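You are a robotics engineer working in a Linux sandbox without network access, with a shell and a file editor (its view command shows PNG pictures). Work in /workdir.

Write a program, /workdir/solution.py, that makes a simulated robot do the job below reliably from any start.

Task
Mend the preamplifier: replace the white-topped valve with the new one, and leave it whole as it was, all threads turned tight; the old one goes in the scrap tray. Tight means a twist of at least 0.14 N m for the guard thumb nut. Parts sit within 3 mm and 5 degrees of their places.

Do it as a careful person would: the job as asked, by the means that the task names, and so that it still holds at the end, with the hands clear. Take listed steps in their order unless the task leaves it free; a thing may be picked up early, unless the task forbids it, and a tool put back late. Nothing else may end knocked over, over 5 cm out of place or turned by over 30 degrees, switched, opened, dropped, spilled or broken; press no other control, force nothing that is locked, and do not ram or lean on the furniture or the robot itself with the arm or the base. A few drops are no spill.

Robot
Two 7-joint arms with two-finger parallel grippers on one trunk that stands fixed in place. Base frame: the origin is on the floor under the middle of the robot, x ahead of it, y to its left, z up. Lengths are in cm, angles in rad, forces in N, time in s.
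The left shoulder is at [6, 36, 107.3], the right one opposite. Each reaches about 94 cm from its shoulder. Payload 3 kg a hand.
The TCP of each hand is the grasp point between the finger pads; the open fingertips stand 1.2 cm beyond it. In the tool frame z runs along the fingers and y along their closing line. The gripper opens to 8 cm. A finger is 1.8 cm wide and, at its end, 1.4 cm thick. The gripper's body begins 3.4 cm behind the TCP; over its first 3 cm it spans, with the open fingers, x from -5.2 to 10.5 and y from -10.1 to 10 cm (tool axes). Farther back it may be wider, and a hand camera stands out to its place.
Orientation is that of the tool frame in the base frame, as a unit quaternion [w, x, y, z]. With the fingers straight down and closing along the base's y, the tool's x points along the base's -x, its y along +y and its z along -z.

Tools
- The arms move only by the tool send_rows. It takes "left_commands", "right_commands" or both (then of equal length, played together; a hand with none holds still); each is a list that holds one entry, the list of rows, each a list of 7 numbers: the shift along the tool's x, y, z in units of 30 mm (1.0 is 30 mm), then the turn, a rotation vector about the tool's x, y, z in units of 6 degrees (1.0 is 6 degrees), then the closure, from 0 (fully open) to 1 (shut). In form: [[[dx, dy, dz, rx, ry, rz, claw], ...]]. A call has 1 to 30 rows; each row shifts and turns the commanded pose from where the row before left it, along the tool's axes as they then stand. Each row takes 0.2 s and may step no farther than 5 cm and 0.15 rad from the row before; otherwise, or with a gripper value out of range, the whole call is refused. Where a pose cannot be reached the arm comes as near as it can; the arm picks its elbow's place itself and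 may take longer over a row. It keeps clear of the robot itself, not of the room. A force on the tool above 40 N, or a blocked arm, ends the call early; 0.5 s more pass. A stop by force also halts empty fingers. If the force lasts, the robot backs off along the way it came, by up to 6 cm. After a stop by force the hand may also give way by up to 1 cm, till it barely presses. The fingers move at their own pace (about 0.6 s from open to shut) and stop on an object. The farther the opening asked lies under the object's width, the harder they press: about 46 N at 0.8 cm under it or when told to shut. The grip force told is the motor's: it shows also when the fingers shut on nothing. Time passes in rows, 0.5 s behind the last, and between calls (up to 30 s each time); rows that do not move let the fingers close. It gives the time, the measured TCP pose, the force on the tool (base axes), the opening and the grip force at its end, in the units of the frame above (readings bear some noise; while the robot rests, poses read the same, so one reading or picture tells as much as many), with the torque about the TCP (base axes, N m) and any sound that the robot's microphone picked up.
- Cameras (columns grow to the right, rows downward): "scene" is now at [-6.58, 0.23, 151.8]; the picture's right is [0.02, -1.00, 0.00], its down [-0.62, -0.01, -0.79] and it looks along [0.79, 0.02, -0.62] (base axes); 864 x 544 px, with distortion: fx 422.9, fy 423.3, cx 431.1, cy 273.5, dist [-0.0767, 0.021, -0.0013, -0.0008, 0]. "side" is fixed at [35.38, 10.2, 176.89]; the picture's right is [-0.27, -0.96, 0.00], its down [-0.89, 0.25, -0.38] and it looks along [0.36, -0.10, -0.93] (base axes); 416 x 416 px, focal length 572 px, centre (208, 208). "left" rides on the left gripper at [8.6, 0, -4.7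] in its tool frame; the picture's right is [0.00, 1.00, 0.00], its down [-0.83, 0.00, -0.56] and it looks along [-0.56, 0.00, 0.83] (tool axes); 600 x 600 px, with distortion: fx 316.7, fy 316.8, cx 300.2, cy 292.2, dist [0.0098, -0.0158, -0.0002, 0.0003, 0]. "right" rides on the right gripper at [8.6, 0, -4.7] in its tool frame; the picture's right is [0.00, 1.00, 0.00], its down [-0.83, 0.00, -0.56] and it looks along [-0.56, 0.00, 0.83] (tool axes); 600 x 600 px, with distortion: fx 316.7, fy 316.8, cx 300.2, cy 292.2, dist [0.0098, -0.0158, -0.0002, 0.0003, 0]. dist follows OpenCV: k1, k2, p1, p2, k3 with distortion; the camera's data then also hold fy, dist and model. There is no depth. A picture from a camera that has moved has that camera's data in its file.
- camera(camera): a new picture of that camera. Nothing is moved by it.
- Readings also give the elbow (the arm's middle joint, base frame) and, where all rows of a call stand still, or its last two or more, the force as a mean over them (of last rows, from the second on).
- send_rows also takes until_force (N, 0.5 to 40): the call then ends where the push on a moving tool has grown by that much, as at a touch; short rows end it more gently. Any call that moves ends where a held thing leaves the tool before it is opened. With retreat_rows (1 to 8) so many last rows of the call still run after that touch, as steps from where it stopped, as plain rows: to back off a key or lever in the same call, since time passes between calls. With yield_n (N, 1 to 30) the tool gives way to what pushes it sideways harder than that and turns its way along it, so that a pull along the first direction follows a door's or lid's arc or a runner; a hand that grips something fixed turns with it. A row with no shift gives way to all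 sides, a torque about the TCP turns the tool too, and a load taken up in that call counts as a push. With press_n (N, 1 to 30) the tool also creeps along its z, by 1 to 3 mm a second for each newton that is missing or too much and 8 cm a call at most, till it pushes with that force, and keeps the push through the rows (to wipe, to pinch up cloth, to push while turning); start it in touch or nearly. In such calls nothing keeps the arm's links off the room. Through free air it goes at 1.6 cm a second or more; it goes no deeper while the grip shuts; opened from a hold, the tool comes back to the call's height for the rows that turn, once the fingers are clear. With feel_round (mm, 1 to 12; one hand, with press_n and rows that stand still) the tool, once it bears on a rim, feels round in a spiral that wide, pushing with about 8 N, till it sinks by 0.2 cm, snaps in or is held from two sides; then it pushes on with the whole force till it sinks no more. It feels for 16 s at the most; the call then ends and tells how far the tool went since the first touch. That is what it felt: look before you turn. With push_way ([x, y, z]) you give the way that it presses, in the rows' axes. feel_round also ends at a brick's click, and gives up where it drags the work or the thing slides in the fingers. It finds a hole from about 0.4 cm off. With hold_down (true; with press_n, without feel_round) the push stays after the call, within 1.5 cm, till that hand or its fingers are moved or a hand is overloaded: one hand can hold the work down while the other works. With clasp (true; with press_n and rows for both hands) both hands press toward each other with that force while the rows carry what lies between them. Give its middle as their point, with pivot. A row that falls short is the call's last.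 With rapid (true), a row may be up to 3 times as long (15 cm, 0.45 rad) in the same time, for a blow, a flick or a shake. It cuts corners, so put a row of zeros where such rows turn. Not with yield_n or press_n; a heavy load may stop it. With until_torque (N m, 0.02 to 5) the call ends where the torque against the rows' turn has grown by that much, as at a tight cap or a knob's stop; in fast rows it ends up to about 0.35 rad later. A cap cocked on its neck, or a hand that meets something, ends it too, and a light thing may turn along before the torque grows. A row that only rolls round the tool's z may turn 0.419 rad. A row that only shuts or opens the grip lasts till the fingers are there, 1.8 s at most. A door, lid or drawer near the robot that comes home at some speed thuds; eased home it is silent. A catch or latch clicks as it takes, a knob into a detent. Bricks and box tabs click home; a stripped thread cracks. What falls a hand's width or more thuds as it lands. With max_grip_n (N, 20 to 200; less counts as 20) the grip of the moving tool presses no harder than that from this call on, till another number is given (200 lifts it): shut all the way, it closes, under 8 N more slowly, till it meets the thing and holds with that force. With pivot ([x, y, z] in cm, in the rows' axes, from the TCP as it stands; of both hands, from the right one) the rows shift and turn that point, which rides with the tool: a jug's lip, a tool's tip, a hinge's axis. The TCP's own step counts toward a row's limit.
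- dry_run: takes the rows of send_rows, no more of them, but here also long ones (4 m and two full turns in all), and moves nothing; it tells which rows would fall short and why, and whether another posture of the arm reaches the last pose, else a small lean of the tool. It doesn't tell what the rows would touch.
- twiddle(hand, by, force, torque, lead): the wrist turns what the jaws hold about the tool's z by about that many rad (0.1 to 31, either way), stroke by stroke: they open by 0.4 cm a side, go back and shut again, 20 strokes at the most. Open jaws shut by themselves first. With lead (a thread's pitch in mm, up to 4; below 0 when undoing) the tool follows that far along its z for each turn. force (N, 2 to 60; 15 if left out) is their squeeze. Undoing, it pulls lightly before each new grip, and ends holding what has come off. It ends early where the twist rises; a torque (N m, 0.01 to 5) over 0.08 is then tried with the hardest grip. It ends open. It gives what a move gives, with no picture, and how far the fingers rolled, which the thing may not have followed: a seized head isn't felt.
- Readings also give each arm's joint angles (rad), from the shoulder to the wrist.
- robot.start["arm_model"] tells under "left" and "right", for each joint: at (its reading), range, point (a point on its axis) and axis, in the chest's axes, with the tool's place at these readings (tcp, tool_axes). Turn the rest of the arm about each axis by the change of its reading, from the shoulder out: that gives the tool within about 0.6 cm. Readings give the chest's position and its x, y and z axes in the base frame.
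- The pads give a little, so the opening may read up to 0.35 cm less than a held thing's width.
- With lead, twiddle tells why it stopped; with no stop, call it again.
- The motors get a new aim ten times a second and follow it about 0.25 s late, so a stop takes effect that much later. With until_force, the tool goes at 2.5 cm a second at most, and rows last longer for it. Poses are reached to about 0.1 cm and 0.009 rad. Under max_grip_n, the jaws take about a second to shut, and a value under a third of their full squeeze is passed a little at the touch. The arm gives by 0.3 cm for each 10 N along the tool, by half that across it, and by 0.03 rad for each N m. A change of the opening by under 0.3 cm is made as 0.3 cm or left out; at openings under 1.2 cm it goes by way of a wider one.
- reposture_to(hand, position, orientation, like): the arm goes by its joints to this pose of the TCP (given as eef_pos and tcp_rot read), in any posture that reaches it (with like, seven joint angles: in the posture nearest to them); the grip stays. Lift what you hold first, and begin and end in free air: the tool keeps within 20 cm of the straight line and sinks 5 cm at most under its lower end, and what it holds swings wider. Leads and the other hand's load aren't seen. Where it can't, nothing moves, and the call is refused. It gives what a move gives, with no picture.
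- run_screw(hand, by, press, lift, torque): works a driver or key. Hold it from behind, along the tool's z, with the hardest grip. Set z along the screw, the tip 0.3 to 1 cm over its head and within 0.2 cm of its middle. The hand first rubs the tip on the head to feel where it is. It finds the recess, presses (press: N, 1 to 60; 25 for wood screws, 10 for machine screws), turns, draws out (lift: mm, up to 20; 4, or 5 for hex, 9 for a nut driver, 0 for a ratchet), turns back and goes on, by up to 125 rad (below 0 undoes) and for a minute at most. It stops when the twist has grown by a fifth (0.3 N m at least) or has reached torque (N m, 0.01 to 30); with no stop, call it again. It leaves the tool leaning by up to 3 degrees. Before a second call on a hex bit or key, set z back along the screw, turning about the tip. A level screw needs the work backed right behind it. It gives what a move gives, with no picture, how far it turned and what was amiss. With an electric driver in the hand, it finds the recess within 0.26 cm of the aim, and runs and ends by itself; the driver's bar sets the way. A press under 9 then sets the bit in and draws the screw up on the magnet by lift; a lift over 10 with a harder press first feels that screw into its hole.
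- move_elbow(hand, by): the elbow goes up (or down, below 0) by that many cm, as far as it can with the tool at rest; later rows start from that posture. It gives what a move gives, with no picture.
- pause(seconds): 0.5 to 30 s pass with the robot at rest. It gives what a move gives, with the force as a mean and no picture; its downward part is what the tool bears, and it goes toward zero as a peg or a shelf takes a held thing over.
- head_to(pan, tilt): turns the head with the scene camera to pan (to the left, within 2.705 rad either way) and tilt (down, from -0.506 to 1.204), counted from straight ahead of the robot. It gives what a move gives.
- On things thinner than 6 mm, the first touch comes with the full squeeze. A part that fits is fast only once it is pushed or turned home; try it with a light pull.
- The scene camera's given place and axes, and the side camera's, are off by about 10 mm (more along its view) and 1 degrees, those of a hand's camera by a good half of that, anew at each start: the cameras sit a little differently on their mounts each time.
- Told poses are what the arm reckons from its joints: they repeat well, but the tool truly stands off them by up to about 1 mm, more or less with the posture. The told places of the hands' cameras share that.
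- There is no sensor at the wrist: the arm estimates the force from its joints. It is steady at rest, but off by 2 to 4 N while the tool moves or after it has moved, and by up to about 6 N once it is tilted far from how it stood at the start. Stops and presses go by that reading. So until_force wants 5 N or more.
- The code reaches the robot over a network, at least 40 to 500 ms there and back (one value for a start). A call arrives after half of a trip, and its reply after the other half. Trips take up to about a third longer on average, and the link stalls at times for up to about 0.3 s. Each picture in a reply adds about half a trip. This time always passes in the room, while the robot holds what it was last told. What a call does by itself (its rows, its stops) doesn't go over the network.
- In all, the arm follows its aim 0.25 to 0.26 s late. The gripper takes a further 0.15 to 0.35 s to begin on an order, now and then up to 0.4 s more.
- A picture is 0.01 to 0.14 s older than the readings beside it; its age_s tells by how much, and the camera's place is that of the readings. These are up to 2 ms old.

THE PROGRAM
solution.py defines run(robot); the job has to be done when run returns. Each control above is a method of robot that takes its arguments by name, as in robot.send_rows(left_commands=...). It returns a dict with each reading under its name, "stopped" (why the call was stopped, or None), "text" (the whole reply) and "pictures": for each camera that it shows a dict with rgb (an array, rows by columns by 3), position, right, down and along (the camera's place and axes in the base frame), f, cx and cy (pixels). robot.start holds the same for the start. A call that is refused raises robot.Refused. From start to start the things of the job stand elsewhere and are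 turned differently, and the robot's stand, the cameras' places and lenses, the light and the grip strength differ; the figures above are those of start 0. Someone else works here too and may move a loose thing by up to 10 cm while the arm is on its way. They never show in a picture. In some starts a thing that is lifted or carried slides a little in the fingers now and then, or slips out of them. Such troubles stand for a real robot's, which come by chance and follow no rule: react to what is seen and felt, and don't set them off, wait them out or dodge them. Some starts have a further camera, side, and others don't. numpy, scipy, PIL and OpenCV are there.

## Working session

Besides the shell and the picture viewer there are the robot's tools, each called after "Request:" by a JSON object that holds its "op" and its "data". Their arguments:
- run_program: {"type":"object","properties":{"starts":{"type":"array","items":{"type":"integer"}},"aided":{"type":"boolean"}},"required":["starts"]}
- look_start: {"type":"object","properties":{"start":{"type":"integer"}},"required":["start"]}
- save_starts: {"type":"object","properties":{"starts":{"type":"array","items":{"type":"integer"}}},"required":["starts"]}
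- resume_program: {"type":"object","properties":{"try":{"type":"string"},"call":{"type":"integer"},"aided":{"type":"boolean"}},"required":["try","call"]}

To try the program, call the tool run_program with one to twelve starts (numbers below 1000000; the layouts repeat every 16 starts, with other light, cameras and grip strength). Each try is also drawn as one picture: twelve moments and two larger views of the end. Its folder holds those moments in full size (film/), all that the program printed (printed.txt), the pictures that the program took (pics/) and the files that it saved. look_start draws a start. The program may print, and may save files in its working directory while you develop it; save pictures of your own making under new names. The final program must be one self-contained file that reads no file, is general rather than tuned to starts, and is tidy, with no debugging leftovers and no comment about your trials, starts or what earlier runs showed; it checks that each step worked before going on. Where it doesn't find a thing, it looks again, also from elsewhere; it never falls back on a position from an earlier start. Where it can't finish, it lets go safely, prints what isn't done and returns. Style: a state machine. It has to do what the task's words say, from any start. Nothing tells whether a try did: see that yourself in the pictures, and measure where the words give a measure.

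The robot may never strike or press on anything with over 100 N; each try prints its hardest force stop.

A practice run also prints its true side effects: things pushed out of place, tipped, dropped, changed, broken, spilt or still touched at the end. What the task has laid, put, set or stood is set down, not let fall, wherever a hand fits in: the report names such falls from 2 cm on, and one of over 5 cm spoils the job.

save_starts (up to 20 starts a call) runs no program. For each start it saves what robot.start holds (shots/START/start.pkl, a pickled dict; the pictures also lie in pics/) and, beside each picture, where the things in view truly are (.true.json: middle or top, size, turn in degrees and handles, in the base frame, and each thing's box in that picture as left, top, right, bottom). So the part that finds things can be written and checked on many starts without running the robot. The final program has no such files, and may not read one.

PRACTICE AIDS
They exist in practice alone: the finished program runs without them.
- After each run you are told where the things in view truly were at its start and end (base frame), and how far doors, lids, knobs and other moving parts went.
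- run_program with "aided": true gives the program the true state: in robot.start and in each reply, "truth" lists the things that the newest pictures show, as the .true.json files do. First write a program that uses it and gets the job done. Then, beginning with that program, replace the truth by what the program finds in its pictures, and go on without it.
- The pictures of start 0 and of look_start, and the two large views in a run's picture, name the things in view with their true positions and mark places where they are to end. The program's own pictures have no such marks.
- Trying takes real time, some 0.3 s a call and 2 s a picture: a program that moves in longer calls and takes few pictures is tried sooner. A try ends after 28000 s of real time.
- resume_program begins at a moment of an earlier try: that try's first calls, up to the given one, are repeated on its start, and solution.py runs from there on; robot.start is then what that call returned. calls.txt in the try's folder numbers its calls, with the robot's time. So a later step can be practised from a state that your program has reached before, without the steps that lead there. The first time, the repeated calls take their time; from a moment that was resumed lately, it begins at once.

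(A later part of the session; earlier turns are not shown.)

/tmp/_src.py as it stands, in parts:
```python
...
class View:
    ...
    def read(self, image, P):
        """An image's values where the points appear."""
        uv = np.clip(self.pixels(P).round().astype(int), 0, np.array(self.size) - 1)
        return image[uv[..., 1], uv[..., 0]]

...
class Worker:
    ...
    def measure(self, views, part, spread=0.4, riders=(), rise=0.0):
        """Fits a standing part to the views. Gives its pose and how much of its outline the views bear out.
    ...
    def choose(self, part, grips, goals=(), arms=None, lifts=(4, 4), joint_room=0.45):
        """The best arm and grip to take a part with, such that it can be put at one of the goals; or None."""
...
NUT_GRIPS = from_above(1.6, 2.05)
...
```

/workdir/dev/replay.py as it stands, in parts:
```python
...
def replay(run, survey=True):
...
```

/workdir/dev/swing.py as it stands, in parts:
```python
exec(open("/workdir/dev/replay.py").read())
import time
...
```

```bash
cd /workdir; export OMP_NUM_THREADS=1; cat > /tmp/h7.py <<'E'
exec(open("/workdir/dev/replay.py").read())
j,pic=replay("046_start135")
j.need=lambda p: None
c=j.choose(j.nuts[0], NUT_GRIPS, joint_room=1.5); print(c[0].name, NUT_GRIPS.index(c[1]) if False else [g is c[1] for g in NUT_GRIPS].index(True))
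j.snagged.append(c[1])
c=j.choose(j.nuts[0], NUT_GRIPS, joint_room=1.5); print(c[0].name, [g is c[1] for g in NUT_GRIPS].index(True))
v=pic(sorted(glob.glob("/workdir/runs/046_start135*/pics/*left*.png"))[3])
print(j.measure([v], j.holder))
E
python /tmp/h7.py
```

```text
left 0
left 23
(array([[ 0.98, -0.22,  0.  , 63.68],
       [ 0.22,  0.98,  0.  , 23.36],
       [ 0.  ,  0.  ,  1.  , 80.  ],
       [ 0.  ,  0.  ,  0.  ,  1.  ]]), 0.8583886623382568)
```

Request:
{"op": "run_program", "data": {"starts": [162,163,164,165,166,167,168,169,170,171,172,173]}}

```text
start 162: the program ran to its end; ended at 1287 s after 321 calls; force stops 0; side effects: none; picture: runs/054_start162/film.png
truly, at the start (base frame, cm): guard plate middle [76.1, 5.0, 93.9], turned -90.0 degrees; valve middle [81.5, 25.0, 81.5], turned -130.0 degrees; valve shield middle [76.1, 5.0, 88.8], turned -90.0 degrees; guard thumb nut middle [76.1, 10.6, 95.1], turned -90.0 degrees; guard thumb nut middle [76.1, -0.6, 95.1], turned -90.0 degrees; white-topped valve middle [76.1, 5.0, 88.7], turned -90.0 degrees; scrap tray top [77.5, -22.2, 80.4], turned -76.0 degrees; scrap tray middle [77.5, -22.2, 81.2], turned -76.0 degrees; pencil middle [97.3, -23.4, 88.9], turned -29.0 degrees; pen middle [97.6, -26.5, 87.5], turned 29.0 degrees
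truly, at the end (base frame, cm): guard plate middle [76.1, 5.1, 93.9], turned -90.0 degrees; valve middle [76.0, 5.0, 88.7], turned -90.0 degrees; valve shield middle [76.0, 5.0, 88.8], turned -92.0 degrees; guard thumb nut middle [76.0, 10.6, 95.1], turned -57.0 degrees; guard thumb nut middle [76.0, -0.6, 95.1], turned 137.0 degrees; white-topped valve middle [77.2, -22.0, 81.9], turned -170.0 degrees; scrap tray top [77.5, -22.2, 80.4], turned -76.0 degrees
truly, parts that move: top sideboard drawer slides from 0 (shut) to 308 (open) mm: 0 at the start, 0 to 0 on the way, 0 at the end; left sideboard door turns from 0 (shut) to 108 (open) degrees: 0 at the start, 0 to 0 on the way, 0 at the end
Trying to put the guard plate back: not where it was: the guard plate
Trying to put the guard plate back: the guard plate had to be laid down anew
The preamplifier is mended.

start 163: the program ran to its end; ended at 1236 s after 283 calls; force stops 0; side effects: none; picture: runs/054_start163/film.png
truly, at the start (base frame, cm): guard plate middle [76.1, 15.0, 93.9], turned -90.0 degrees; valve middle [74.5, 40.7, 81.5], turned -75.0 degrees; valve shield middle [76.1, 15.0, 88.8], turned -90.0 degrees; guard thumb nut middle [76.1, 20.6, 95.1], turned -90.0 degrees; guard thumb nut middle [76.1, 9.4, 95.1], turned -90.0 degrees; white-topped valve middle [76.1, 15.0, 88.7], turned -90.0 degrees; scrap tray top [80.2, -20.0, 80.4], turned -61.0 degrees; valve preamplifier middle [77.3, 15.0, 87.7], turned -90.0 degrees; valve holder middle [84.0, 28.7, 81.0], turned -83.0 degrees
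truly, at the end (base frame, cm): guard plate middle [75.9, 14.9, 93.9], turned -90.0 degrees; valve middle [75.9, 15.0, 88.7], turned -92.0 degrees; valve shield middle [75.9, 15.0, 88.8], turned -90.0 degrees; guard thumb nut middle [75.9, 20.6, 95.1], turned 107.0 degrees; guard thumb nut middle [75.9, 9.4, 95.1], turned 72.0 degrees; white-topped valve middle [80.2, -19.0, 81.9], turned -148.0 degrees; scrap tray top [80.2, -20.0, 80.4], turned -61.0 degrees
truly, parts that move: top sideboard drawer slides from 0 (shut) to 308 (open) mm: 0 at the start, 0 to 0 on the way, 0 at the end; left sideboard door turns from 0 (shut) to 108 (open) degrees: 0 at the start, 0 to 0 on the way, 0 at the end
The preamplifier is mended.

start 164: the program ran to its end; ended at 1349 s after 315 calls; force stops 0; side effects: none; picture: runs/054_start164/film.png
truly, at the start (base frame, cm): guard plate middle [76.1, 5.0, 93.9], turned -90.0 degrees; valve middle [78.5, 25.6, 81.5], turned -97.0 degrees; valve shield middle [76.1, 5.0, 88.8], turned -90.0 degrees; guard thumb nut middle [76.1, 10.6, 95.1], turned -90.0 degrees; guard thumb nut middle [76.1, -0.6, 95.1], turned -90.0 degrees; white-topped valve middle [76.1, 5.0, 88.7], turned -90.0 degrees; scrap tray top [78.3, -14.8, 80.4], turned -58.0 degrees; scrap tray middle [78.3, -14.8, 81.2], turned -58.0 degrees; pencil middle [97.3, -23.4, 88.9], turned -29.0 degrees; valve preamplifier middle [77.3, 5.0, 87.7], turned -90.0 degrees; pen middle [97.6, -26.5, 87.5], turned 29.0 degrees; pen middle [99.9, -27.8, 87.5], turned 91.0 degrees; marker pen middle [100.3, -23.3, 87.1], turned 17.0 degrees
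truly, at the end (base frame, cm): guard plate middle [76.0, 5.0, 93.9], turned -91.0 degrees; valve middle [76.0, 5.0, 88.7], turned -89.0 degrees; valve shield middle [76.0, 5.0, 88.8], turned -92.0 degrees; guard thumb nut middle [76.0, 10.6, 95.1], turned 104.0 degrees; guard thumb nut middle [75.9, -0.6, 95.1], turned 140.0 degrees; white-topped valve middle [78.5, -15.2, 81.9], turned -146.0 degrees; scrap tray top [78.3, -14.8, 80.4], turned -58.0 degrees
truly, parts that move: top sideboard drawer slides from 0 (shut) to 308 (open) mm: 0 at the start, 0 to 0 on the way, 0 at the end; left sideboard door turns from 0 (shut) to 108 (open) degrees: 0 at the start, 0 to 0 on the way, 0 at the end
Trying to tighten the thumb nuts: not where it was: the right nut
Trying to tighten the thumb nuts: the right nut had to be laid down anew
The preamplifier is mended.

start 165: the program ran to its end; ended at 1297 s after 319 calls; force stops 0; side effects: none; picture: runs/054_start165/film.png
truly, at the start (base frame, cm): guard plate middle [71.1, 10.0, 93.9], turned -90.0 degrees; valve middle [71.8, 34.0, 81.5], turned 119.0 degrees; valve shield middle [71.1, 10.0, 88.8], turned -90.0 degrees; guard thumb nut middle [71.1, 15.6, 95.1], turned -90.0 degrees; guard thumb nut middle [71.1, 4.4, 95.1], turned -90.0 degrees; white-topped valve middle [71.1, 10.0, 88.7], turned -90.0 degrees; scrap tray top [71.9, -22.6, 80.4], turned -113.0 degrees; scrap tray middle [71.9, -22.6, 81.2], turned -113.0 degrees; valve holder middle [72.1, 23.8, 81.0], turned -92.0 degrees; valve preamplifier middle [72.3, 10.0, 87.7], turned -90.0 degrees; pencil middle [92.3, -18.4, 88.9], turned -29.0 degrees
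truly, at the end (base frame, cm): guard plate middle [71.0, 10.0, 93.9], turned -90.0 degrees; valve middle [70.9, 9.9, 88.7], turned -89.0 degrees; valve shield middle [70.9, 9.9, 88.8], turned -88.0 degrees; guard thumb nut middle [70.9, 15.5, 95.1], turned -100.0 degrees; guard thumb nut middle [71.0, 4.3, 95.1], turned -90.0 degrees; white-topped valve middle [71.7, -22.2, 81.9], turned 155.0 degrees; scrap tray top [71.9, -22.6, 80.4], turned -113.0 degrees
truly, parts that move: top sideboard drawer slides from 0 (shut) to 308 (open) mm: 0 at the start, 0 to 0 on the way, 0 at the end; left sideboard door turns from 0 (shut) to 108 (open) degrees: 0 at the start, 0 to 0 on the way, 0 at the end
Trying to undo the thumb nuts: the left arm was stopped: stopped in row 10 (left hand): the held thing left the tool; the commanded pose is now the measured one
The preamplifier is mended.

start 166: the program ran to its end; ended at 1358 s after 331 calls; force stops 0; side effects: none; picture: runs/054_start166/film.png
truly, at the start (base frame, cm): guard plate middle [71.1, 10.0, 93.9], turned -90.0 degrees; valve middle [71.9, 20.4, 81.5], turned 56.0 degrees; valve shield middle [71.1, 10.0, 88.8], turned -90.0 degrees; guard thumb nut middle [71.1, 15.6, 95.1], turned -90.0 degrees; guard thumb nut middle [71.1, 4.4, 95.1], turned -90.0 degrees; white-topped valve middle [71.1, 10.0, 88.7], turned -90.0 degrees; scrap tray top [83.6, -18.6, 80.4], turned -100.0 degrees; valve holder middle [73.1, 26.3, 81.0], turned -122.0 degrees; scrap tray middle [83.6, -18.6, 81.2], turned -100.0 degrees; valve preamplifier middle [72.3, 10.0, 87.7], turned -90.0 degrees; pencil middle [92.3, -18.4, 88.9], turned -29.0 degrees; pen middle [92.6, -21.5, 87.5], turned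 29.0 degrees
truly, at the end (base frame, cm): guard plate middle [71.0, 9.9, 93.9], turned -89.0 degrees; valve middle [71.0, 10.0, 88.7], turned -89.0 degrees; valve shield middle [71.0, 10.0, 88.8], turned -90.0 degrees; guard thumb nut middle [71.0, 15.6, 95.1], turned 121.0 degrees; guard thumb nut middle [71.0, 4.4, 95.1], turned -75.0 degrees; white-topped valve middle [84.2, -17.9, 81.9], turned 141.0 degrees; scrap tray top [83.6, -18.6, 80.4], turned -100.0 degrees
truly, parts that move: top sideboard drawer slides from 0 (shut) to 308 (open) mm: 0 at the start, 0 to 0 on the way, 0 at the end; left sideboard door turns from 0 (shut) to 108 (open) degrees: 0 at the start, 0 to 0 on the way, 0 at the end
Trying to stand the new valve in the holder: the left hand met something on its way
Trying to stand the new valve in the holder: the left hand met something on its way
The preamplifier is mended.

start 167: the program ran to its end; ended at 1239 s after 291 calls; force stops 0; side effects: none; picture: runs/054_start167/film.png
truly, at the start (base frame, cm): guard plate middle [66.1, 10.0, 93.9], turned -90.0 degrees; valve middle [65.5, -6.8, 81.5], turned -91.0 degrees; valve shield middle [66.1, 10.0, 88.8], turned -90.0 degrees; guard thumb nut middle [66.1, 15.6, 95.1], turned -90.0 degrees; guard thumb nut middle [66.1, 4.4, 95.1], turned -90.0 degrees; white-topped valve middle [66.1, 10.0, 88.7], turned -90.0 degrees; scrap tray top [74.4, -22.3, 80.4], turned -106.0 degrees; valve holder middle [63.6, 23.4, 81.0], turned -77.0 degrees; scrap tray middle [74.4, -22.3, 81.2], turned -106.0 degrees; pencil middle [87.3, -18.4, 88.9], turned -29.0 degrees; valve preamplifier middle [67.3, 10.0, 87.7], turned -90.0 degrees; pen middle [87.6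, -21.5, 87.5], turned 29.0 degrees; pen middle [89.9, -22.8, 87.5], turned 91.0 degrees; marker pen middle [90.3, -18.3, 87.1], turned 17.0 degrees; pencil middle [92.8, -21.6, 88.9], turned 150.0 degrees
truly, at the end (base frame, cm): guard plate middle [65.8, 10.1, 93.9], turned -90.0 degrees; valve middle [65.8, 10.0, 88.7], turned -90.0 degrees; valve shield middle [65.8, 10.0, 88.8], turned -90.0 degrees; guard thumb nut middle [65.9, 15.6, 95.1], turned 71.0 degrees; guard thumb nut middle [65.8, 4.4, 95.1], turned 90.0 degrees; white-topped valve middle [75.5, -22.8, 81.9], turned -16.0 degrees; scrap tray top [74.4, -22.3, 80.4], turned -106.0 degrees; valve holder middle [63.5, 23.4, 81.0], turned -77.0 degrees
truly, parts that move: top sideboard drawer slides from 0 (shut) to 308 (open) mm: 0 at the start, 0 to 0 on the way, 0 at the end; left sideboard door turns from 0 (shut) to 108 (open) degrees: 0 at the start, 0 to 0 on the way, 0 at the end
The preamplifier is mended.

start 168: the program ran to its end; ended at 1350 s after 328 calls; force stops 0; side effects: none; picture: runs/054_start168/film.png
truly, at the start (base frame, cm): guard plate middle [76.1, 15.0, 93.9], turned -90.0 degrees; valve middle [77.5, 40.3, 81.5], turned 158.0 degrees; valve shield middle [76.1, 15.0, 88.8], turned -90.0 degrees; guard thumb nut middle [76.1, 20.6, 95.1], turned -90.0 degrees; guard thumb nut middle [76.1, 9.4, 95.1], turned -90.0 degrees; white-topped valve middle [76.1, 15.0, 88.7], turned -90.0 degrees; scrap tray top [78.3, -19.1, 80.4], turned -95.0 degrees; scrap tray middle [78.3, -19.1, 81.2], turned -95.0 degrees; valve preamplifier middle [77.3, 15.0, 87.7], turned -90.0 degrees; pencil middle [97.3, -13.4, 88.9], turned -29.0 degrees
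truly, at the end (base frame, cm): guard plate middle [75.9, 15.0, 93.9], turned -90.0 degrees; valve middle [76.0, 15.0, 88.7], turned -89.0 degrees; valve shield middle [76.0, 15.0, 88.8], turned -91.0 degrees; guard thumb nut middle [75.9, 20.6, 95.1], turned 119.0 degrees; guard thumb nut middle [76.0, 9.4, 95.1], turned -155.0 degrees; white-topped valve middle [78.0, -18.7, 81.9], turned 173.0 degrees; scrap tray top [78.3, -19.1, 80.4], turned -95.0 degrees
truly, parts that move: top sideboard drawer slides from 0 (shut) to 308 (open) mm: 0 at the start, 0 to 0 on the way, 0 at the end; left sideboard door turns from 0 (shut) to 108 (open) degrees: 0 at the start, 0 to 0 on the way, 0 at the end
Trying to undo the thumb nuts: the left arm was stopped: stopped in row 5 (left hand): the held thing left the tool; the commanded pose is now the measured one
Trying to fit the new valve: the right arm was stopped: its elbow has no room
The preamplifier is mended.

start 169: the program ran to its end; ended at 1477 s after 338 calls; force stops 0; side effects: none; picture: runs/054_start169/film.png
truly, at the start (base frame, cm): guard plate middle [71.1, 0.0, 93.9], turned -90.0 degrees; valve middle [72.3, 26.4, 81.5], turned 35.0 degrees; valve shield middle [71.1, 0.0, 88.8], turned -90.0 degrees; guard thumb nut middle [71.1, 5.6, 95.1], turned -90.0 degrees; guard thumb nut middle [71.1, -5.6, 95.1], turned -90.0 degrees; white-topped valve middle [71.1, 0.0, 88.7], turned -90.0 degrees; scrap tray top [72.6, -24.3, 80.4], turned -127.0 degrees; valve holder middle [73.6, 13.5, 81.0], turned -111.0 degrees; scrap tray middle [72.6, -24.3, 81.2], turned -127.0 degrees; valve preamplifier middle [72.3, 0.0, 87.7], turned -90.0 degrees; pencil middle [92.3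, -28.4, 88.9], turned -29.0 degrees; pen middle [92.6, -31.5, 87.5], turned 29.0 degrees
truly, at the end (base frame, cm): guard plate middle [71.0, 0.0, 93.9], turned -90.0 degrees; valve middle [70.9, -0.1, 88.7], turned -90.0 degrees; valve shield middle [70.9, -0.1, 88.8], turned -91.0 degrees; guard thumb nut middle [71.0, 5.5, 95.1], turned 104.0 degrees; guard thumb nut middle [70.9, -5.7, 95.1], turned 146.0 degrees; white-topped valve middle [73.0, -24.8, 81.9], turned 128.0 degrees; scrap tray top [72.6, -24.3, 80.4], turned -127.0 degrees
truly, parts that move: top sideboard drawer slides from 0 (shut) to 308 (open) mm: 0 at the start, 0 to 0 on the way, 0 at the end; left sideboard door turns from 0 (shut) to 108 (open) degrees: 0 at the start, 0 to 0 on the way, 0 at the end
Trying to tighten the thumb nuts: not where it was: the left nut
Trying to tighten the thumb nuts: the left nut had to be laid down anew
The preamplifier is mended.

start 170: the program ran to its end; ended at 1261 s after 311 calls; force stops 0; side effects: none; picture: runs/054_start170/film.png
truly, at the start (base frame, cm): guard plate middle [71.1, 10.0, 93.9], turned -90.0 degrees; valve middle [67.6, 26.2, 81.5], turned -55.0 degrees; valve shield middle [71.1, 10.0, 88.8], turned -90.0 degrees; guard thumb nut middle [71.1, 15.6, 95.1], turned -90.0 degrees; guard thumb nut middle [71.1, 4.4, 95.1], turned -90.0 degrees; white-topped valve middle [71.1, 10.0, 88.7], turned -90.0 degrees; scrap tray top [79.2, -18.2, 80.4], turned -88.0 degrees; scrap tray middle [79.2, -18.2, 81.2], turned -88.0 degrees; pencil middle [92.3, -18.4, 88.9], turned -29.0 degrees; pen middle [92.6, -21.5, 87.5], turned 29.0 degrees
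truly, at the end (base frame, cm): guard plate middle [71.0, 10.1, 93.9], turned -89.0 degrees; valve middle [71.0, 10.0, 88.7], turned -89.0 degrees; valve shield middle [71.0, 10.0, 88.8], turned -90.0 degrees; guard thumb nut middle [71.0, 15.6, 95.1], turned 90.0 degrees; guard thumb nut middle [71.0, 4.4, 95.1], turned -72.0 degrees; white-topped valve middle [79.3, -18.7, 81.9], turned 158.0 degrees; scrap tray top [79.2, -18.2, 80.4], turned -88.0 degrees
truly, parts that move: top sideboard drawer slides from 0 (shut) to 308 (open) mm: 0 at the start, 0 to 0 on the way, 0 at the end; left sideboard door turns from 0 (shut) to 108 (open) degrees: 0 at the start, 0 to 0 on the way, 0 at the end
Trying to tighten the thumb nuts: not where it was: the right nut
The preamplifier is mended.

start 171: the program ran to its end; ended at 1281 s after 290 calls; force stops 0; side effects: none; picture: runs/054_start171/film.png
truly, at the start (base frame, cm): guard plate middle [61.1, 15.0, 93.9], turned -90.0 degrees; valve middle [57.0, 34.7, 81.5], turned -49.0 degrees; valve shield middle [61.1, 15.0, 88.8], turned -90.0 degrees; guard thumb nut middle [61.1, 20.6, 95.1], turned -90.0 degrees; guard thumb nut middle [61.1, 9.4, 95.1], turned -90.0 degrees; white-topped valve middle [61.1, 15.0, 88.7], turned -90.0 degrees; scrap tray top [64.0, -20.1, 80.4], turned -67.0 degrees; pencil middle [82.3, -13.4, 88.9], turned -29.0 degrees; pen middle [82.6, -16.5, 87.5], turned 29.0 degrees; pen middle [84.9, -17.8, 87.5], turned 91.0 degrees; pencil middle [87.8, -16.6, 88.9], turned 150.0 degrees; marker pen middle [85.3, -13.3, 87.1], turned 17.0 degrees; pen middle [87.5, -13.6, 87.5], turned -152.0 degrees; scrap tray middle [64.0, -20.1, 81.2], turned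 -67.0 degrees; pen pot middle [85.0, -15.0, 84.9], turned -90.0 degrees; preamplifier leaflet middle [80.2, 15.2, 93.3], turned -91.0 degrees
truly, at the end (base frame, cm): guard plate middle [60.8, 14.9, 93.9], turned -90.0 degrees; valve middle [60.8, 15.0, 88.7], turned -90.0 degrees; valve shield middle [60.8, 15.0, 88.8], turned -89.0 degrees; guard thumb nut middle [60.7, 20.6, 95.1], turned 79.0 degrees; guard thumb nut middle [60.8, 9.4, 95.1], turned 92.0 degrees; white-topped valve middle [64.2, -19.9, 81.9], turned -161.0 degrees; scrap tray top [64.0, -20.1, 80.4], turned -67.0 degrees; valve holder middle [65.8, 31.7, 81.0], turned -103.0 degrees; valve preamplifier middle [61.9, 15.0, 87.7], turned -90.0 degrees; scrap tray middle [64.0, -20.1, 81.2], turned -67.0 degrees
truly, parts that move: top sideboard drawer slides from 0 (shut) to 308 (open) mm: 0 at the start, 0 to 0 on the way, 0 at the end; left sideboard door turns from 0 (shut) to 108 (open) degrees: 0 at the start, 0 to 0 on the way, 0 at the end
The preamplifier is mended.

start 172: the program ran to its end; ended at 1270 s after 288 calls; force stops 0; side effects: none; picture: runs/054_start172/film.png
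truly, at the start (base frame, cm): guard plate middle [76.1, 10.0, 93.9], turned -90.0 degrees; valve middle [74.8, 32.5, 81.5], turned -104.0 degrees; valve shield middle [76.1, 10.0, 88.8], turned -90.0 degrees; guard thumb nut middle [76.1, 15.6, 95.1], turned -90.0 degrees; guard thumb nut middle [76.1, 4.4, 95.1], turned -90.0 degrees; white-topped valve middle [76.1, 10.0, 88.7], turned -90.0 degrees; scrap tray top [75.9, -13.8, 80.4], turned -89.0 degrees; scrap tray middle [75.9, -13.8, 81.2], turned -89.0 degrees; valve holder middle [77.4, 23.7, 81.0], turned -104.0 degrees
truly, at the end (base frame, cm): guard plate middle [75.9, 10.0, 93.9], turned -91.0 degrees; valve middle [75.8, 10.0, 88.7], turned -91.0 degrees; valve shield middle [75.8, 10.0, 88.8], turned -92.0 degrees; guard thumb nut middle [75.9, 15.6, 95.1], turned 115.0 degrees; guard thumb nut middle [75.7, 4.4, 95.1], turned 50.0 degrees; white-topped valve middle [75.7, -12.6, 81.9], turned -179.0 degrees; scrap tray top [75.9, -13.8, 80.4], turned -89.0 degrees
truly, parts that move: top sideboard drawer slides from 0 (shut) to 308 (open) mm: 0 at the start, 0 to 0 on the way, 0 at the end; left sideboard door turns from 0 (shut) to 108 (open) degrees: 0 at the start, 0 to 0 on the way, 0 at the end
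The preamplifier is mended.

start 173: the program ran to its end; ended at 1349 s after 331 calls; force stops 0; side effects: none; picture: runs/054_start173/film.png
truly, at the start (base frame, cm): guard plate middle [71.1, 15.0, 93.9], turned -90.0 degrees; valve middle [69.2, 39.5, 81.5], turned 82.0 degrees; valve shield middle [71.1, 15.0, 88.8], turned -90.0 degrees; guard thumb nut middle [71.1, 20.6, 95.1], turned -90.0 degrees; guard thumb nut middle [71.1, 9.4, 95.1], turned -90.0 degrees; white-topped valve middle [71.1, 15.0, 88.7], turned -90.0 degrees; scrap tray top [73.6, -19.8, 80.4], turned -57.0 degrees; scrap tray middle [73.6, -19.8, 81.2], turned -57.0 degrees; pencil middle [92.3, -13.4, 88.9], turned -29.0 degrees; pen middle [92.6, -16.5, 87.5], turned 29.0 degrees; pen middle [94.9, -17.8, 87.5], turned 91.0 degrees; marker pen middle [95.3, -13.3, 87.1], turned 17.0 degrees; pencil middle [97.8, -16.6, 88.9], turned 150.0 degrees; pen middle [97.5, -13.6, 87.5], turned -152.0 degrees; pen pot middle [95.0, -15.0, 84.9], turned -90.0 degrees
truly, at the end (base frame, cm): guard plate middle [70.8, 15.0, 93.9], turned -89.0 degrees; valve middle [70.9, 15.0, 88.7], turned -88.0 degrees; valve shield middle [70.9, 15.0, 88.8], turned -89.0 degrees; guard thumb nut middle [70.8, 20.6, 95.1], turned 133.0 degrees; guard thumb nut middle [71.0, 9.4, 95.1], turned -84.0 degrees; white-topped valve middle [72.6, -20.5, 81.9], turned -150.0 degrees; scrap tray top [73.6, -19.8, 80.4], turned -57.0 degrees
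truly, parts that move: top sideboard drawer slides from 0 (shut) to 308 (open) mm: 0 at the start, 0 to 0 on the way, 0 at the end; left sideboard door turns from 0 (shut) to 108 (open) degrees: 0 at the start, 0 to 0 on the way, 0 at the end
Trying to undo the thumb nuts: the left arm was stopped: stopped in row 10 (left hand): the held thing left the tool; the commanded pose is now the measured one
Trying to take off the shield: not where it was: the left nut
The preamplifier is mended.
```

```bash
cd /workdir; ls runs/054_start165; head -c 1500 runs/054_start165/calls.txt; echo; for d in runs/054_start*; do echo == $d; grep -n "twiddle" $d/calls.txt | tail -4 | cut -c1-330; done; sed -n 440,560p src/60_job.py
```

```text
calls.txt
film
film.png
pics
printed.txt
solution.py
1 2.2 s send_rows
2 4.0 s send_rows
3 4.2 s camera
4 5.9 s send_rows
5 6.2 s camera
6 10.0 s send_rows
7 10.2 s camera
8 11.8 s send_rows
9 12.0 s camera
10 15.2 s send_rows
11 15.5 s camera
12 18.3 s send_rows
13 18.5 s camera
14 21.5 s send_rows
15 21.8 s camera
16 25.2 s send_rows
17 25.5 s camera
18 29.0 s send_rows
19 29.3 s camera
20 35.2 s send_rows
21 37.7 s send_rows
22 37.9 s camera
23 39.5 s send_rows
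24 39.8 s camera
25 42.5 s send_rows
26 43.0 s camera
27 46.0 s send_rows
28 46.3 s camera
29 49.6 s send_rows
30 49.8 s camera
31 53.5 s send_rows
32 53.7 s camera
33 57.5 s send_rows
34 57.7 s camera
35 68.3 s send_rows
36 73.2 s send_rows
37 76.9 s send_rows
38 77.2 s camera
39 78.5 s send_rows
40 80.7 s send_rows
41 80.9 s camera
42 83.0 s send_rows
43 85.8 s send_rows
44 87.0 s send_rows
45 87.2 s camera
46 102.9 s send_rows
47 105.3 s send_rows
48 105.5 s camera
49 108.2 s send_rows
50 110.7 s send_rows
51 112.1 s send_rows
52 113.9 s send_rows
53 115.2 s send_rows
54 121.7 s send_rows
55 121.9 s camera
56 123.3 s send_rows
57 125.9 s send_rows
58 126.2 s camera
59 128.2 s send_rows
60 129.3 s send_rows
61 131.2 s send_rows
62 133.9 s send_rows
63 135.3 s send_rows
64 135.5 s camera
65 141.0 s send_rows
66 142.8 s move_elbow
67 145.8 s send_rows
68 147.6 s send_rows
69 147.8 s camera
70 150.0 s send_rows
71 151.2 s send_rows
72 152.3 s send_rows
73 155.3 s send_rows
74 155.5 s camera
75 157.1 s send_rows
76 159.0 s send_rows
77 159.2 s camera
78 160.6 s send_row
== runs/054_start162
308:308 1151.0 s twiddle
309:309 1201.4 s twiddle
310:310 1252.2 s twiddle
311:311 1266.5 s twiddle
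== runs/054_start163
270:270 1093.3 s twiddle
271:271 1144.7 s twiddle
272:272 1196.9 s twiddle
273:273 1209.9 s twiddle
== runs/054_start164
302:302 1213.6 s twiddle
303:303 1263.9 s twiddle
304:304 1314.4 s twiddle
305:305 1327.8 s twiddle
== runs/054_start165
306:306 1164.3 s twiddle
307:307 1213.3 s twiddle
308:308 1262.9 s twiddle
309:309 1276.4 s twiddle
== runs/054_start166
318:318 1223.5 s twiddle
319:319 1273.6 s twiddle
320:320 1324.1 s twiddle
321:321 1337.6 s twiddle
== runs/054_start167
278:278 1106.7 s twiddle
279:279 1156.7 s twiddle
280:280 1205.9 s twiddle
281:281 1222.0 s twiddle
== runs/054_start168
315:315 1218.6 s twiddle
316:316 1269.1 s twiddle
317:317 1319.9 s twiddle
318:318 1333.3 s twiddle
== runs/054_start169
325:325 1341.3 s twiddle
326:326 1391.5 s twiddle
327:327 1442.5 s twiddle
328:328 1455.9 s twiddle
== runs/054_start170
298:298 1128.8 s twiddle
299:299 1178.7 s twiddle
300:300 1229.4 s twiddle
301:301 1242.6 s twiddle
== runs/054_start171
277:277 1149.7 s twiddle
278:278 1198.8 s twiddle
279:279 1248.5 s twiddle
280:280 1262.9 s twiddle
== runs/054_start172
275:275 1136.4 s twiddle
276:276 1186.2 s twiddle
277:277 1236.2 s twiddle
278:278 1249.3 s twiddle
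== runs/054_start173
318:318 1206.6 s twiddle
319:319 1257.5 s twiddle
320:320 1307.9 s twiddle
321:321 1334.5 s twiddle
        valve, seat = self.new, self.old.seat
        if valve in self.fast:
            return State.FIT_SHIELD
        if valve.parent is self.amp and not self.take(valve, VALVE_GRIPS):
            raise Trouble("the loose valve can't be reached")
        if valve.parent in self.arms:
            self.into_holder(all_round(self.holder.pose @ IN_HOLDER))
        if valve.parent is not self.holder:
            return State.STAND_VALVE
        found = self.find_stripe(self.nearest_arm(valve.middle))
        if not (found and self.take(valve, VALVE_GRIPS, [self.amp.pose @ seat])):
            goals = [valve.pose @ turn(EZ, yaw) for yaw in (-135, -90, 90, 135, 180)]
            if not self.take(valve, VALVE_GRIPS, goals):
                raise Trouble("no grip suits the valve in the holder")
            self.into_holder(goals)
            return State.FIT_VALVE
        self.holder.kind = HOLDER
        goal = self.feel_in(valve, self.amp, seat, INTO_SOCKET)
        self.snap_home(valve, (27, 30))
        self.fast.add(valve)
        self.let_go(valve, self.amp, goal, 5)
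        return State.FIT_SHIELD

    # ------------------------------------------------------------ the guard

    def is_aside(self, part):
        flat = part.parent is None and part.known and not part.kind.propped
        return flat and part.pose[2, 3] - part.kind.rest[2, 3] < self.room.height + 0.3

    def reach_for_nut(self, nut):
        choice = self.choose(nut, NUT_GRIPS, joint_room=1.5)
        if choice is None:
            raise Trouble(f"the {nut.name} can't be reached")
        self.reach_for(choice[0], nut, choice[1])
        return choice

    def undo_nuts(self):
        for nut in self.nuts:
            if nut.parent is self.amp:
                arm, grip = self.reach_for_nut(nut)
                replies = (arm.twiddle(by=-12.5, force=20, torque=0.5, lead=-PITCH_MM) for _ in range(6))
                if not any("come off" in reply["text"] for reply in replies):
                    raise Trouble(f"the {nut.name} does not come off")
                nut.pose = arm.pose @ inv(grip.pose)
                self.close_on(arm, nut, grip)
                self.lift(arm, 3)
            self.take_off(nut, NUT_GRIPS, 3)
        return State.LIFT_PLATE

    def take_off(self, part, grips, lift):
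        if not self.is_aside(part):
            if part.parent is None:
                self.pick_up(part)
            elif not self.take(part, grips, lifts=(lift, 0)):
                raise Trouble(f"the {part.name} can't be reached")
            self.set_aside(part)

    def lift_plate(self):
        self.take_off(self.plate, PLATE_GRIPS, 4)
        return State.LIFT_SHIELD

    def lift_shield(self):
        self.take_off(self.shield, SHIELD_GRIPS, 11.5)
        return State.SCRAP_VALVE

    def rearrange(self, part, grips):
        """Lays a part down anew, so that it can be taken by one of the grips; one that has toppled is turned over."""
        if not self.take(part, UPENDING.get(part.kind, []), lifts=(3, 0)):
            self.pick_up(part)
        grips = UPENDING.get(part.kind, grips)
        ways = [(self.nearest_arm(self.amp.middle), grips[::1 + len(grips) // 7])]
        self.park(part, [(self.holder.middle, 6)], lambda goals: self.suit(part, goals, ways))

    def put_back(self, part, grips, seats, socket, joint_room=0.45):
        """Fetches a part and lowers it onto a seat of the first list that can be reached. It stays in the hand."""
        for locals_ in seats if part.kind is part.kinds[0] else ():
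            goals = [self.amp.pose @ local for local in locals_]
            if self.take(part, grips, goals, lifts=(4, socket.depth + 2)) and self.holds(part, grips):
                goal = self.best_goal(part, goals, socket.depth + 2, 0.0, joint_room)
                if goal is not None:
                    return self.feel_in(part, self.amp, inv(self.amp.pose) @ goal, socket)
        self.rearrange(part, grips)
        raise Replan(f"the {part.name} had to be laid down anew")

    def fit_shield(self):
        shield = self.shield
        if shield not in self.fast:
            if shield.parent is self.amp:
                self.take(shield, SHIELD_GRIPS, lifts=(11.5, 0))
            goal = self.put_back(shield, SHIELD_GRIPS, ([shield.seat], all_round(shield.seat, 45)), OVER_VALVE)
            self.snap_home(shield, (18, 27, 30))
            self.fast.add(shield)
            self.let_go(shield, self.amp, goal, 4.5)
        return State.FIT_PLATE

    def fit_plate(self):
        plate = self.plate
        if not self.sits(plate, 0.45):
            goal = self.put_back(plate, PLATE_GRIPS, ([plate.seat], all_round(plate.seat, 180)), OVER_STUDS)
            self.let_go(plate, self.amp, goal, 4)
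        return State.TIGHTEN_NUTS

    def proves_tight(self, arm):
        """Turns the nut between the fingers slowly with the hardest grip; a tight one resists almost at once."""
        arm.jaws(0)
        stopped = arm.play(path(arm.pose, arm.pose @ turn(EZ, 22), degrees=0.8)[0], until_torque=TIGHT)
        arm.jaws(NUT_GRIPS[0].opening)
        return bool(stopped) and "torque" in stopped

    def tighten_nuts(self):
        for nut in sorted(self.nuts[::-1], key=lambda nut: (nut.parent not in self.arms, self.tries[nut] // 5)):
            if nut in self.fast:
                continue
            self.tries[nut] += 1
            if self.sits(nut, THREAD + 0.35):
                arm = self.reach_for_nut(nut)[0]
            else:
                self.put_back(nut, NUT_GRIPS, [all_round(raised(nut.seat, THREAD), 30)], ON_STUD, 1.5)
                arm = nut.parent
                if self.has_slid(nut) > 0.3:
                    hand = nut.pose @ self.grips[nut].pose
```

View /workdir/runs/054_start166/film.png

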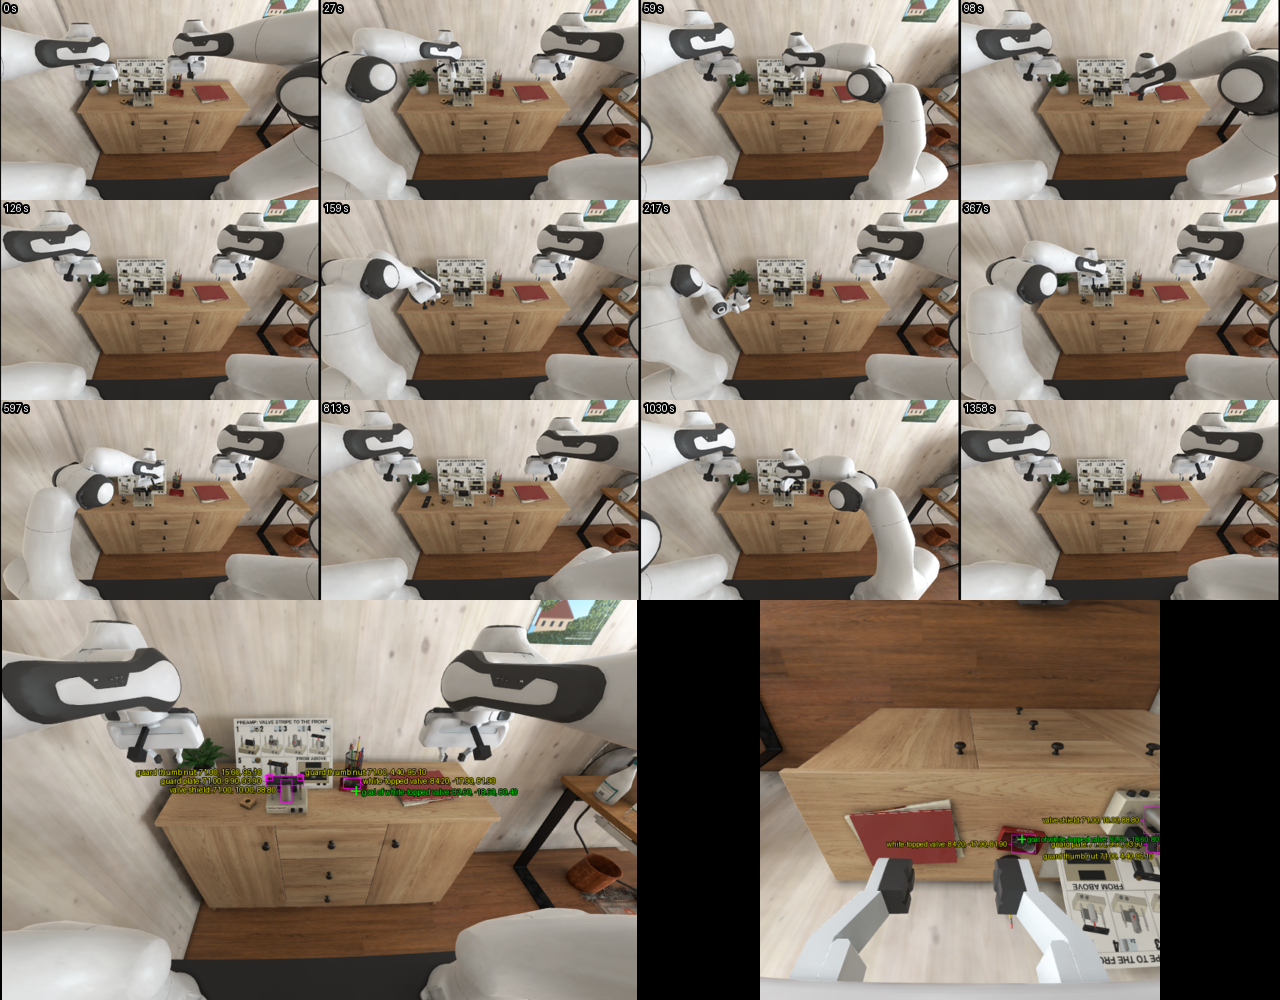

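```bash
cd /workdir; sed -n 556,575p src/60_job.py; grep -n "^TIGHT\|TIGHT =" src/*.py; grep -h -i "torque\|twist" runs/053_start150/log.txt | tail -12 | cut -c1-420
```

```text
            else:
                self.put_back(nut, NUT_GRIPS, [all_round(raised(nut.seat, THREAD), 30)], ON_STUD, 1.5)
                arm = nut.parent
                if self.has_slid(nut) > 0.3:
                    hand = nut.pose @ self.grips[nut].pose
                    arm.jaws(self.grips[nut].opening)
                    arm.move(hand)
            nut.attach(self.amp, self.amp.pose @ nut.seat)
            for done in range(6):
                reply = arm.twiddle(by=12.5 if done < 3 else 6, force=35, torque=TIGHT, lead=PITCH_MM)
                if (reply["stopped"] or done > 2) and self.proves_tight(arm):
                    break
            else:
                raise Trouble(f"the {nut.name} does not come tight")
            self.fast.add(nut)
            self.back_out()
        return State.INSPECT

    def inspect(self):
        """Looks at the finished guard from two sides: each of its parts has to sit as low as it did."""
src/60_job.py:71:TIGHT = 0.22  # N m: the 0.14 that is asked for, and a margin for the arm's estimate of it
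[109 546s]     l twiddle  {'by': -12.5, 'force': 20, 'torque': 0.5, 'lead': -0.8} p=[71.04  4.41 96.35] yaw=22.6 lean=1.2 F=[0.2 0.6 1.7] Mz=-0.12 gap=3.26 q=[0.44 0.64 0.01 1.42 0.01 1.07 0.84] cpu=0.0 fingers rolled: -12.497 strokes: 5 STOPPED=None
[110 604s]     l twiddle  {'by': -12.5, 'force': 20, 'torque': 0.5, 'lead': -0.8} p=[71.06  4.43 97.04] yaw=19.2 lean=1.4 F=[-0.4 -1.  -0.4] Mz=-0.01 gap=1.97 q=[0.43 0.63 0.02 1.42 0.   1.07 0.78] cpu=0.0 fingers rolled: -12.497 strokes: 5 stopped: it has come off its thread and is still held STOPPED=it has come off its thread and is still held
[279 1006s]     r twiddle  {'by': 12.5, 'force': 35, 'torque': 0.22, 'lead': 0.8} p=[70.95  4.31 96.27] yaw=66.1 lean=0.8 F=[ 0.4  0.  -1.9] Mz=-0.21 gap=3.15 q=[ 0.46  0.82  0.15  1.12 -0.11  1.2  -0.56] cpu=0.0 fingers rolled: 12.497 strokes: 6 STOPPED=None
[280 1058s]     r twiddle  {'by': 12.5, 'force': 35, 'torque': 0.22, 'lead': 0.8} p=[70.91  4.22 96.09] yaw=69.5 lean=1.5 F=[ 1.1  0.5 -1.3] Mz=-0.13 gap=3.15 q=[ 0.4   0.82  0.24  1.14 -0.16  1.19 -0.59] cpu=0.0 fingers rolled: 12.497 strokes: 6 STOPPED=None
[281 1109s]     r twiddle  {'by': 12.5, 'force': 35, 'torque': 0.22, 'lead': 0.8} p=[70.81  4.23 95.99] yaw=72.7 lean=1.5 F=[ 0.4  0.  -0.6] Mz=-0.11 gap=3.15 q=[ 0.39  0.84  0.26  1.12 -0.18  1.21 -0.64] cpu=0.0 fingers rolled: 12.497 strokes: 6 STOPPED=None
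[282 1122s]     r twiddle  {'by': 6, 'force': 35, 'torque': 0.22, 'lead': 0.8} p=[70.85  4.21 96.01] yaw=34.4 lean=1.0 F=[ 0.4 -0.1 -0.8] Mz=-0.10 gap=3.15 q=[ 0.46  0.83  0.15  1.11 -0.1   1.22 -0.  ] cpu=0.0 fingers rolled: 0.384 strokes: 2 stopped: the twist at the wrist rose to the torque asked for STOPPED=the twist at the wrist rose to the torque asked for
[284 1125s]     r send_rows 29 {'until_torque': 0.22} p=[70.85  4.22 96.01] yaw=33.8 lean=0.7 F=[ 0.6 -0.2 -1.4] Mz=-0.15 gap=1.94 q=[ 0.46  0.83  0.15  1.11 -0.1   1.22  0.01] cpu=0.0 stopped in row 3: the torque grew by the amount asked STOPPED=stopped in row 3: the torque grew by the amount asked
[306 1202s]     l twiddle  {'by': 12.5, 'force': 35, 'torque': 0.22, 'lead': 0.8} p=[70.41 15.5  96.22] yaw=-174.0 lean=0.5 F=[-0.8 -0.1  0.7] Mz=0.02 gap=3.15 q=[-0.22  0.59  0.64  1.65 -0.41  1.04 -2.49] cpu=0.0 fingers rolled: 12.497 strokes: 5 STOPPED=None
[307 1252s]     l twiddle  {'by': 12.5, 'force': 35, 'torque': 0.22, 'lead': 0.8} p=[70.33 15.52 96.12] yaw=-170.2 lean=0.4 F=[-0.7 -0.8  0.9] Mz=-0.03 gap=3.15 q=[-0.16  0.56  0.56  1.66 -0.35  1.02 -2.46] cpu=0.0 fingers rolled: 12.497 strokes: 5 STOPPED=None
[308 1302s]     l twiddle  {'by': 12.5, 'force': 35, 'torque': 0.22, 'lead': 0.8} p=[70.31 15.52 95.96] yaw=-166.6 lean=1.0 F=[ 0.  -0.8  0.7] Mz=0.12 gap=3.15 q=[-0.13  0.55  0.53  1.67 -0.34  1.   -2.4 ] cpu=0.0 fingers rolled: 12.497 strokes: 5 STOPPED=None
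[309 1316s]     l twiddle  {'by': 6, 'force': 35, 'torque': 0.22, 'lead': 0.8} p=[70.31 15.54 95.97] yaw=157.2 lean=0.8 F=[ 0.8 -1.1  0.2] Mz=0.02 gap=3.15 q=[-0.22  0.58  0.63  1.67 -0.4   1.01 -2.99] cpu=0.0 fingers rolled: 0.384 strokes: 2 stopped: the twist at the wrist rose to the torque asked for STOPPED=the twist at the wrist rose to the torque asked for
[311 1318s]     l send_rows 29 {'until_torque': 0.22} p=[70.31 15.54 95.97] yaw=156.6 lean=0.7 F=[ 0.4 -0.5  0.7] Mz=-0.03 gap=1.94 q=[-0.22  0.58  0.64  1.67 -0.4   1.01 -3.  ] cpu=0.0 stopped in row 3: the torque grew by the amount asked STOPPED=stopped in row 3: the torque grew by the amount asked
```

```bash
cd /workdir; for s in 165 168 173 166; do echo == $s; cat runs/054_start$s/printed.txt; done; tail -16 runs/054_start165/calls.txt; ls runs/054_start165/pics | tail -4
```

```text
== 165
Trying to undo the thumb nuts: the left arm was stopped: stopped in row 10 (left hand): the held thing left the tool; the commanded pose is now the measured one
The preamplifier is mended.
== 168
Trying to undo the thumb nuts: the left arm was stopped: stopped in row 5 (left hand): the held thing left the tool; the commanded pose is now the measured one
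Trying to fit the new valve: the right arm was stopped: its elbow has no room
The preamplifier is mended.
== 173
Trying to undo the thumb nuts: the left arm was stopped: stopped in row 10 (left hand): the held thing left the tool; the commanded pose is now the measured one
Trying to take off the shield: not where it was: the left nut
The preamplifier is mended.
== 166
Trying to stand the new valve in the holder: the left hand met something on its way
Trying to stand the new valve in the holder: the left hand met something on its way
The preamplifier is mended.
304 1121.6 s send_rows
305 1123.7 s send_rows
306 1164.3 s twiddle
307 1213.3 s twiddle
308 1262.9 s twiddle
309 1276.4 s twiddle
310 1277.7 s send_rows
311 1279.1 s send_rows
312 1280.5 s send_rows
313 1282.2 s send_rows
314 1288.7 s send_rows
315 1289.0 s camera
316 1291.8 s send_rows
317 1292.1 s camera
318 1295.7 s send_rows
319 1296.9 s send_rows
355_left.json
355_left.png
357_left.json
357_left.png
```

```bash
cd /workdir; cat > /tmp/m.py <<'E'
import glob, cv2, numpy as np
t=[]
for d in sorted(glob.glob("runs/054_start*")):
    f=sorted(glob.glob(d+"/pics/*.png"))[-1]
    im=cv2.resize(cv2.imread(f)[100:520,90:510],(380,380)); cv2.putText(im,d[-3:],(6,24),0,0.8,(0,255,255),2); t.append(im)
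cv2.imwrite("/tmp/ends054.png",np.vstack([np.hstack(t[i:i+4]) for i in (0,4,8)]))
E
python /tmp/m.py; md5sum solution.py runs/054_start162/solution.py; grep -n -i "truth\|pickle\|open(\|debug\|trial\|TODO\|imwrite\|np.save" solution.py; grep -n "print(" solution.py; head -6 solution.py
```

```text
251ea97206a76f3a20c052a901b9ab24  solution.py
251ea97206a76f3a20c052a901b9ab24  runs/054_start162/solution.py
1073:            trials = pose(steps) @ poses[-1]
1074:            free = np.minimum(self.clearance(arm, trials, arm.gap, self.burden(arm)), ROOMY + 0.3)
1075:            overreach = np.maximum(0, arm.stretch(trials) - 78.5)
1079:            poses.append(trials[best])
1089:            trials = poses[-1] @ twist(moves)
1090:            postures, room, forearms = arm.chain.step(np.tile(q, (150, 1)), trials)
1091:            free = np.minimum(self.clearance(arm, trials, arm.gap, load), 4)
1092:            merit = (free.min(0) + 0.3 * free.sum(0) + 12 * np.minimum(room, 0.5) + 0.1 * trials[:, 2, 3]
1096:            poses, q = [*poses, trials[best]], postures[best]
1204:            trial = [*via[:first], (new[:3], np.clip(new[3], *points[[first, last], 3])), *via[last - 1:]], laps
1205:            if self.cost(trial) < 0.995 * cost and self.margin(trial) >= wanted and self.suits_arm(trial):
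1206:                via, cost = trial[0], self.cost(trial)
2018:                print(f"Trying to {state.value}: {error}")
2076:        print("Not done: " + "; ".join(left) if left else "The preamplifier is mended.")
2480:                print(f"The {part.name} does not look seated.")
"""Mends the preamplifier: swaps its white-topped valve for the new one and puts shield and guard back on.

The hand cameras find the parts by colour and outline, and everything else on the bench as a cloud of points.
`Job` is the state machine; each state checks its step by sight or by touch, and after any trouble the hands are
freed, the bench is looked over again and the state is taken up anew.
"""
```

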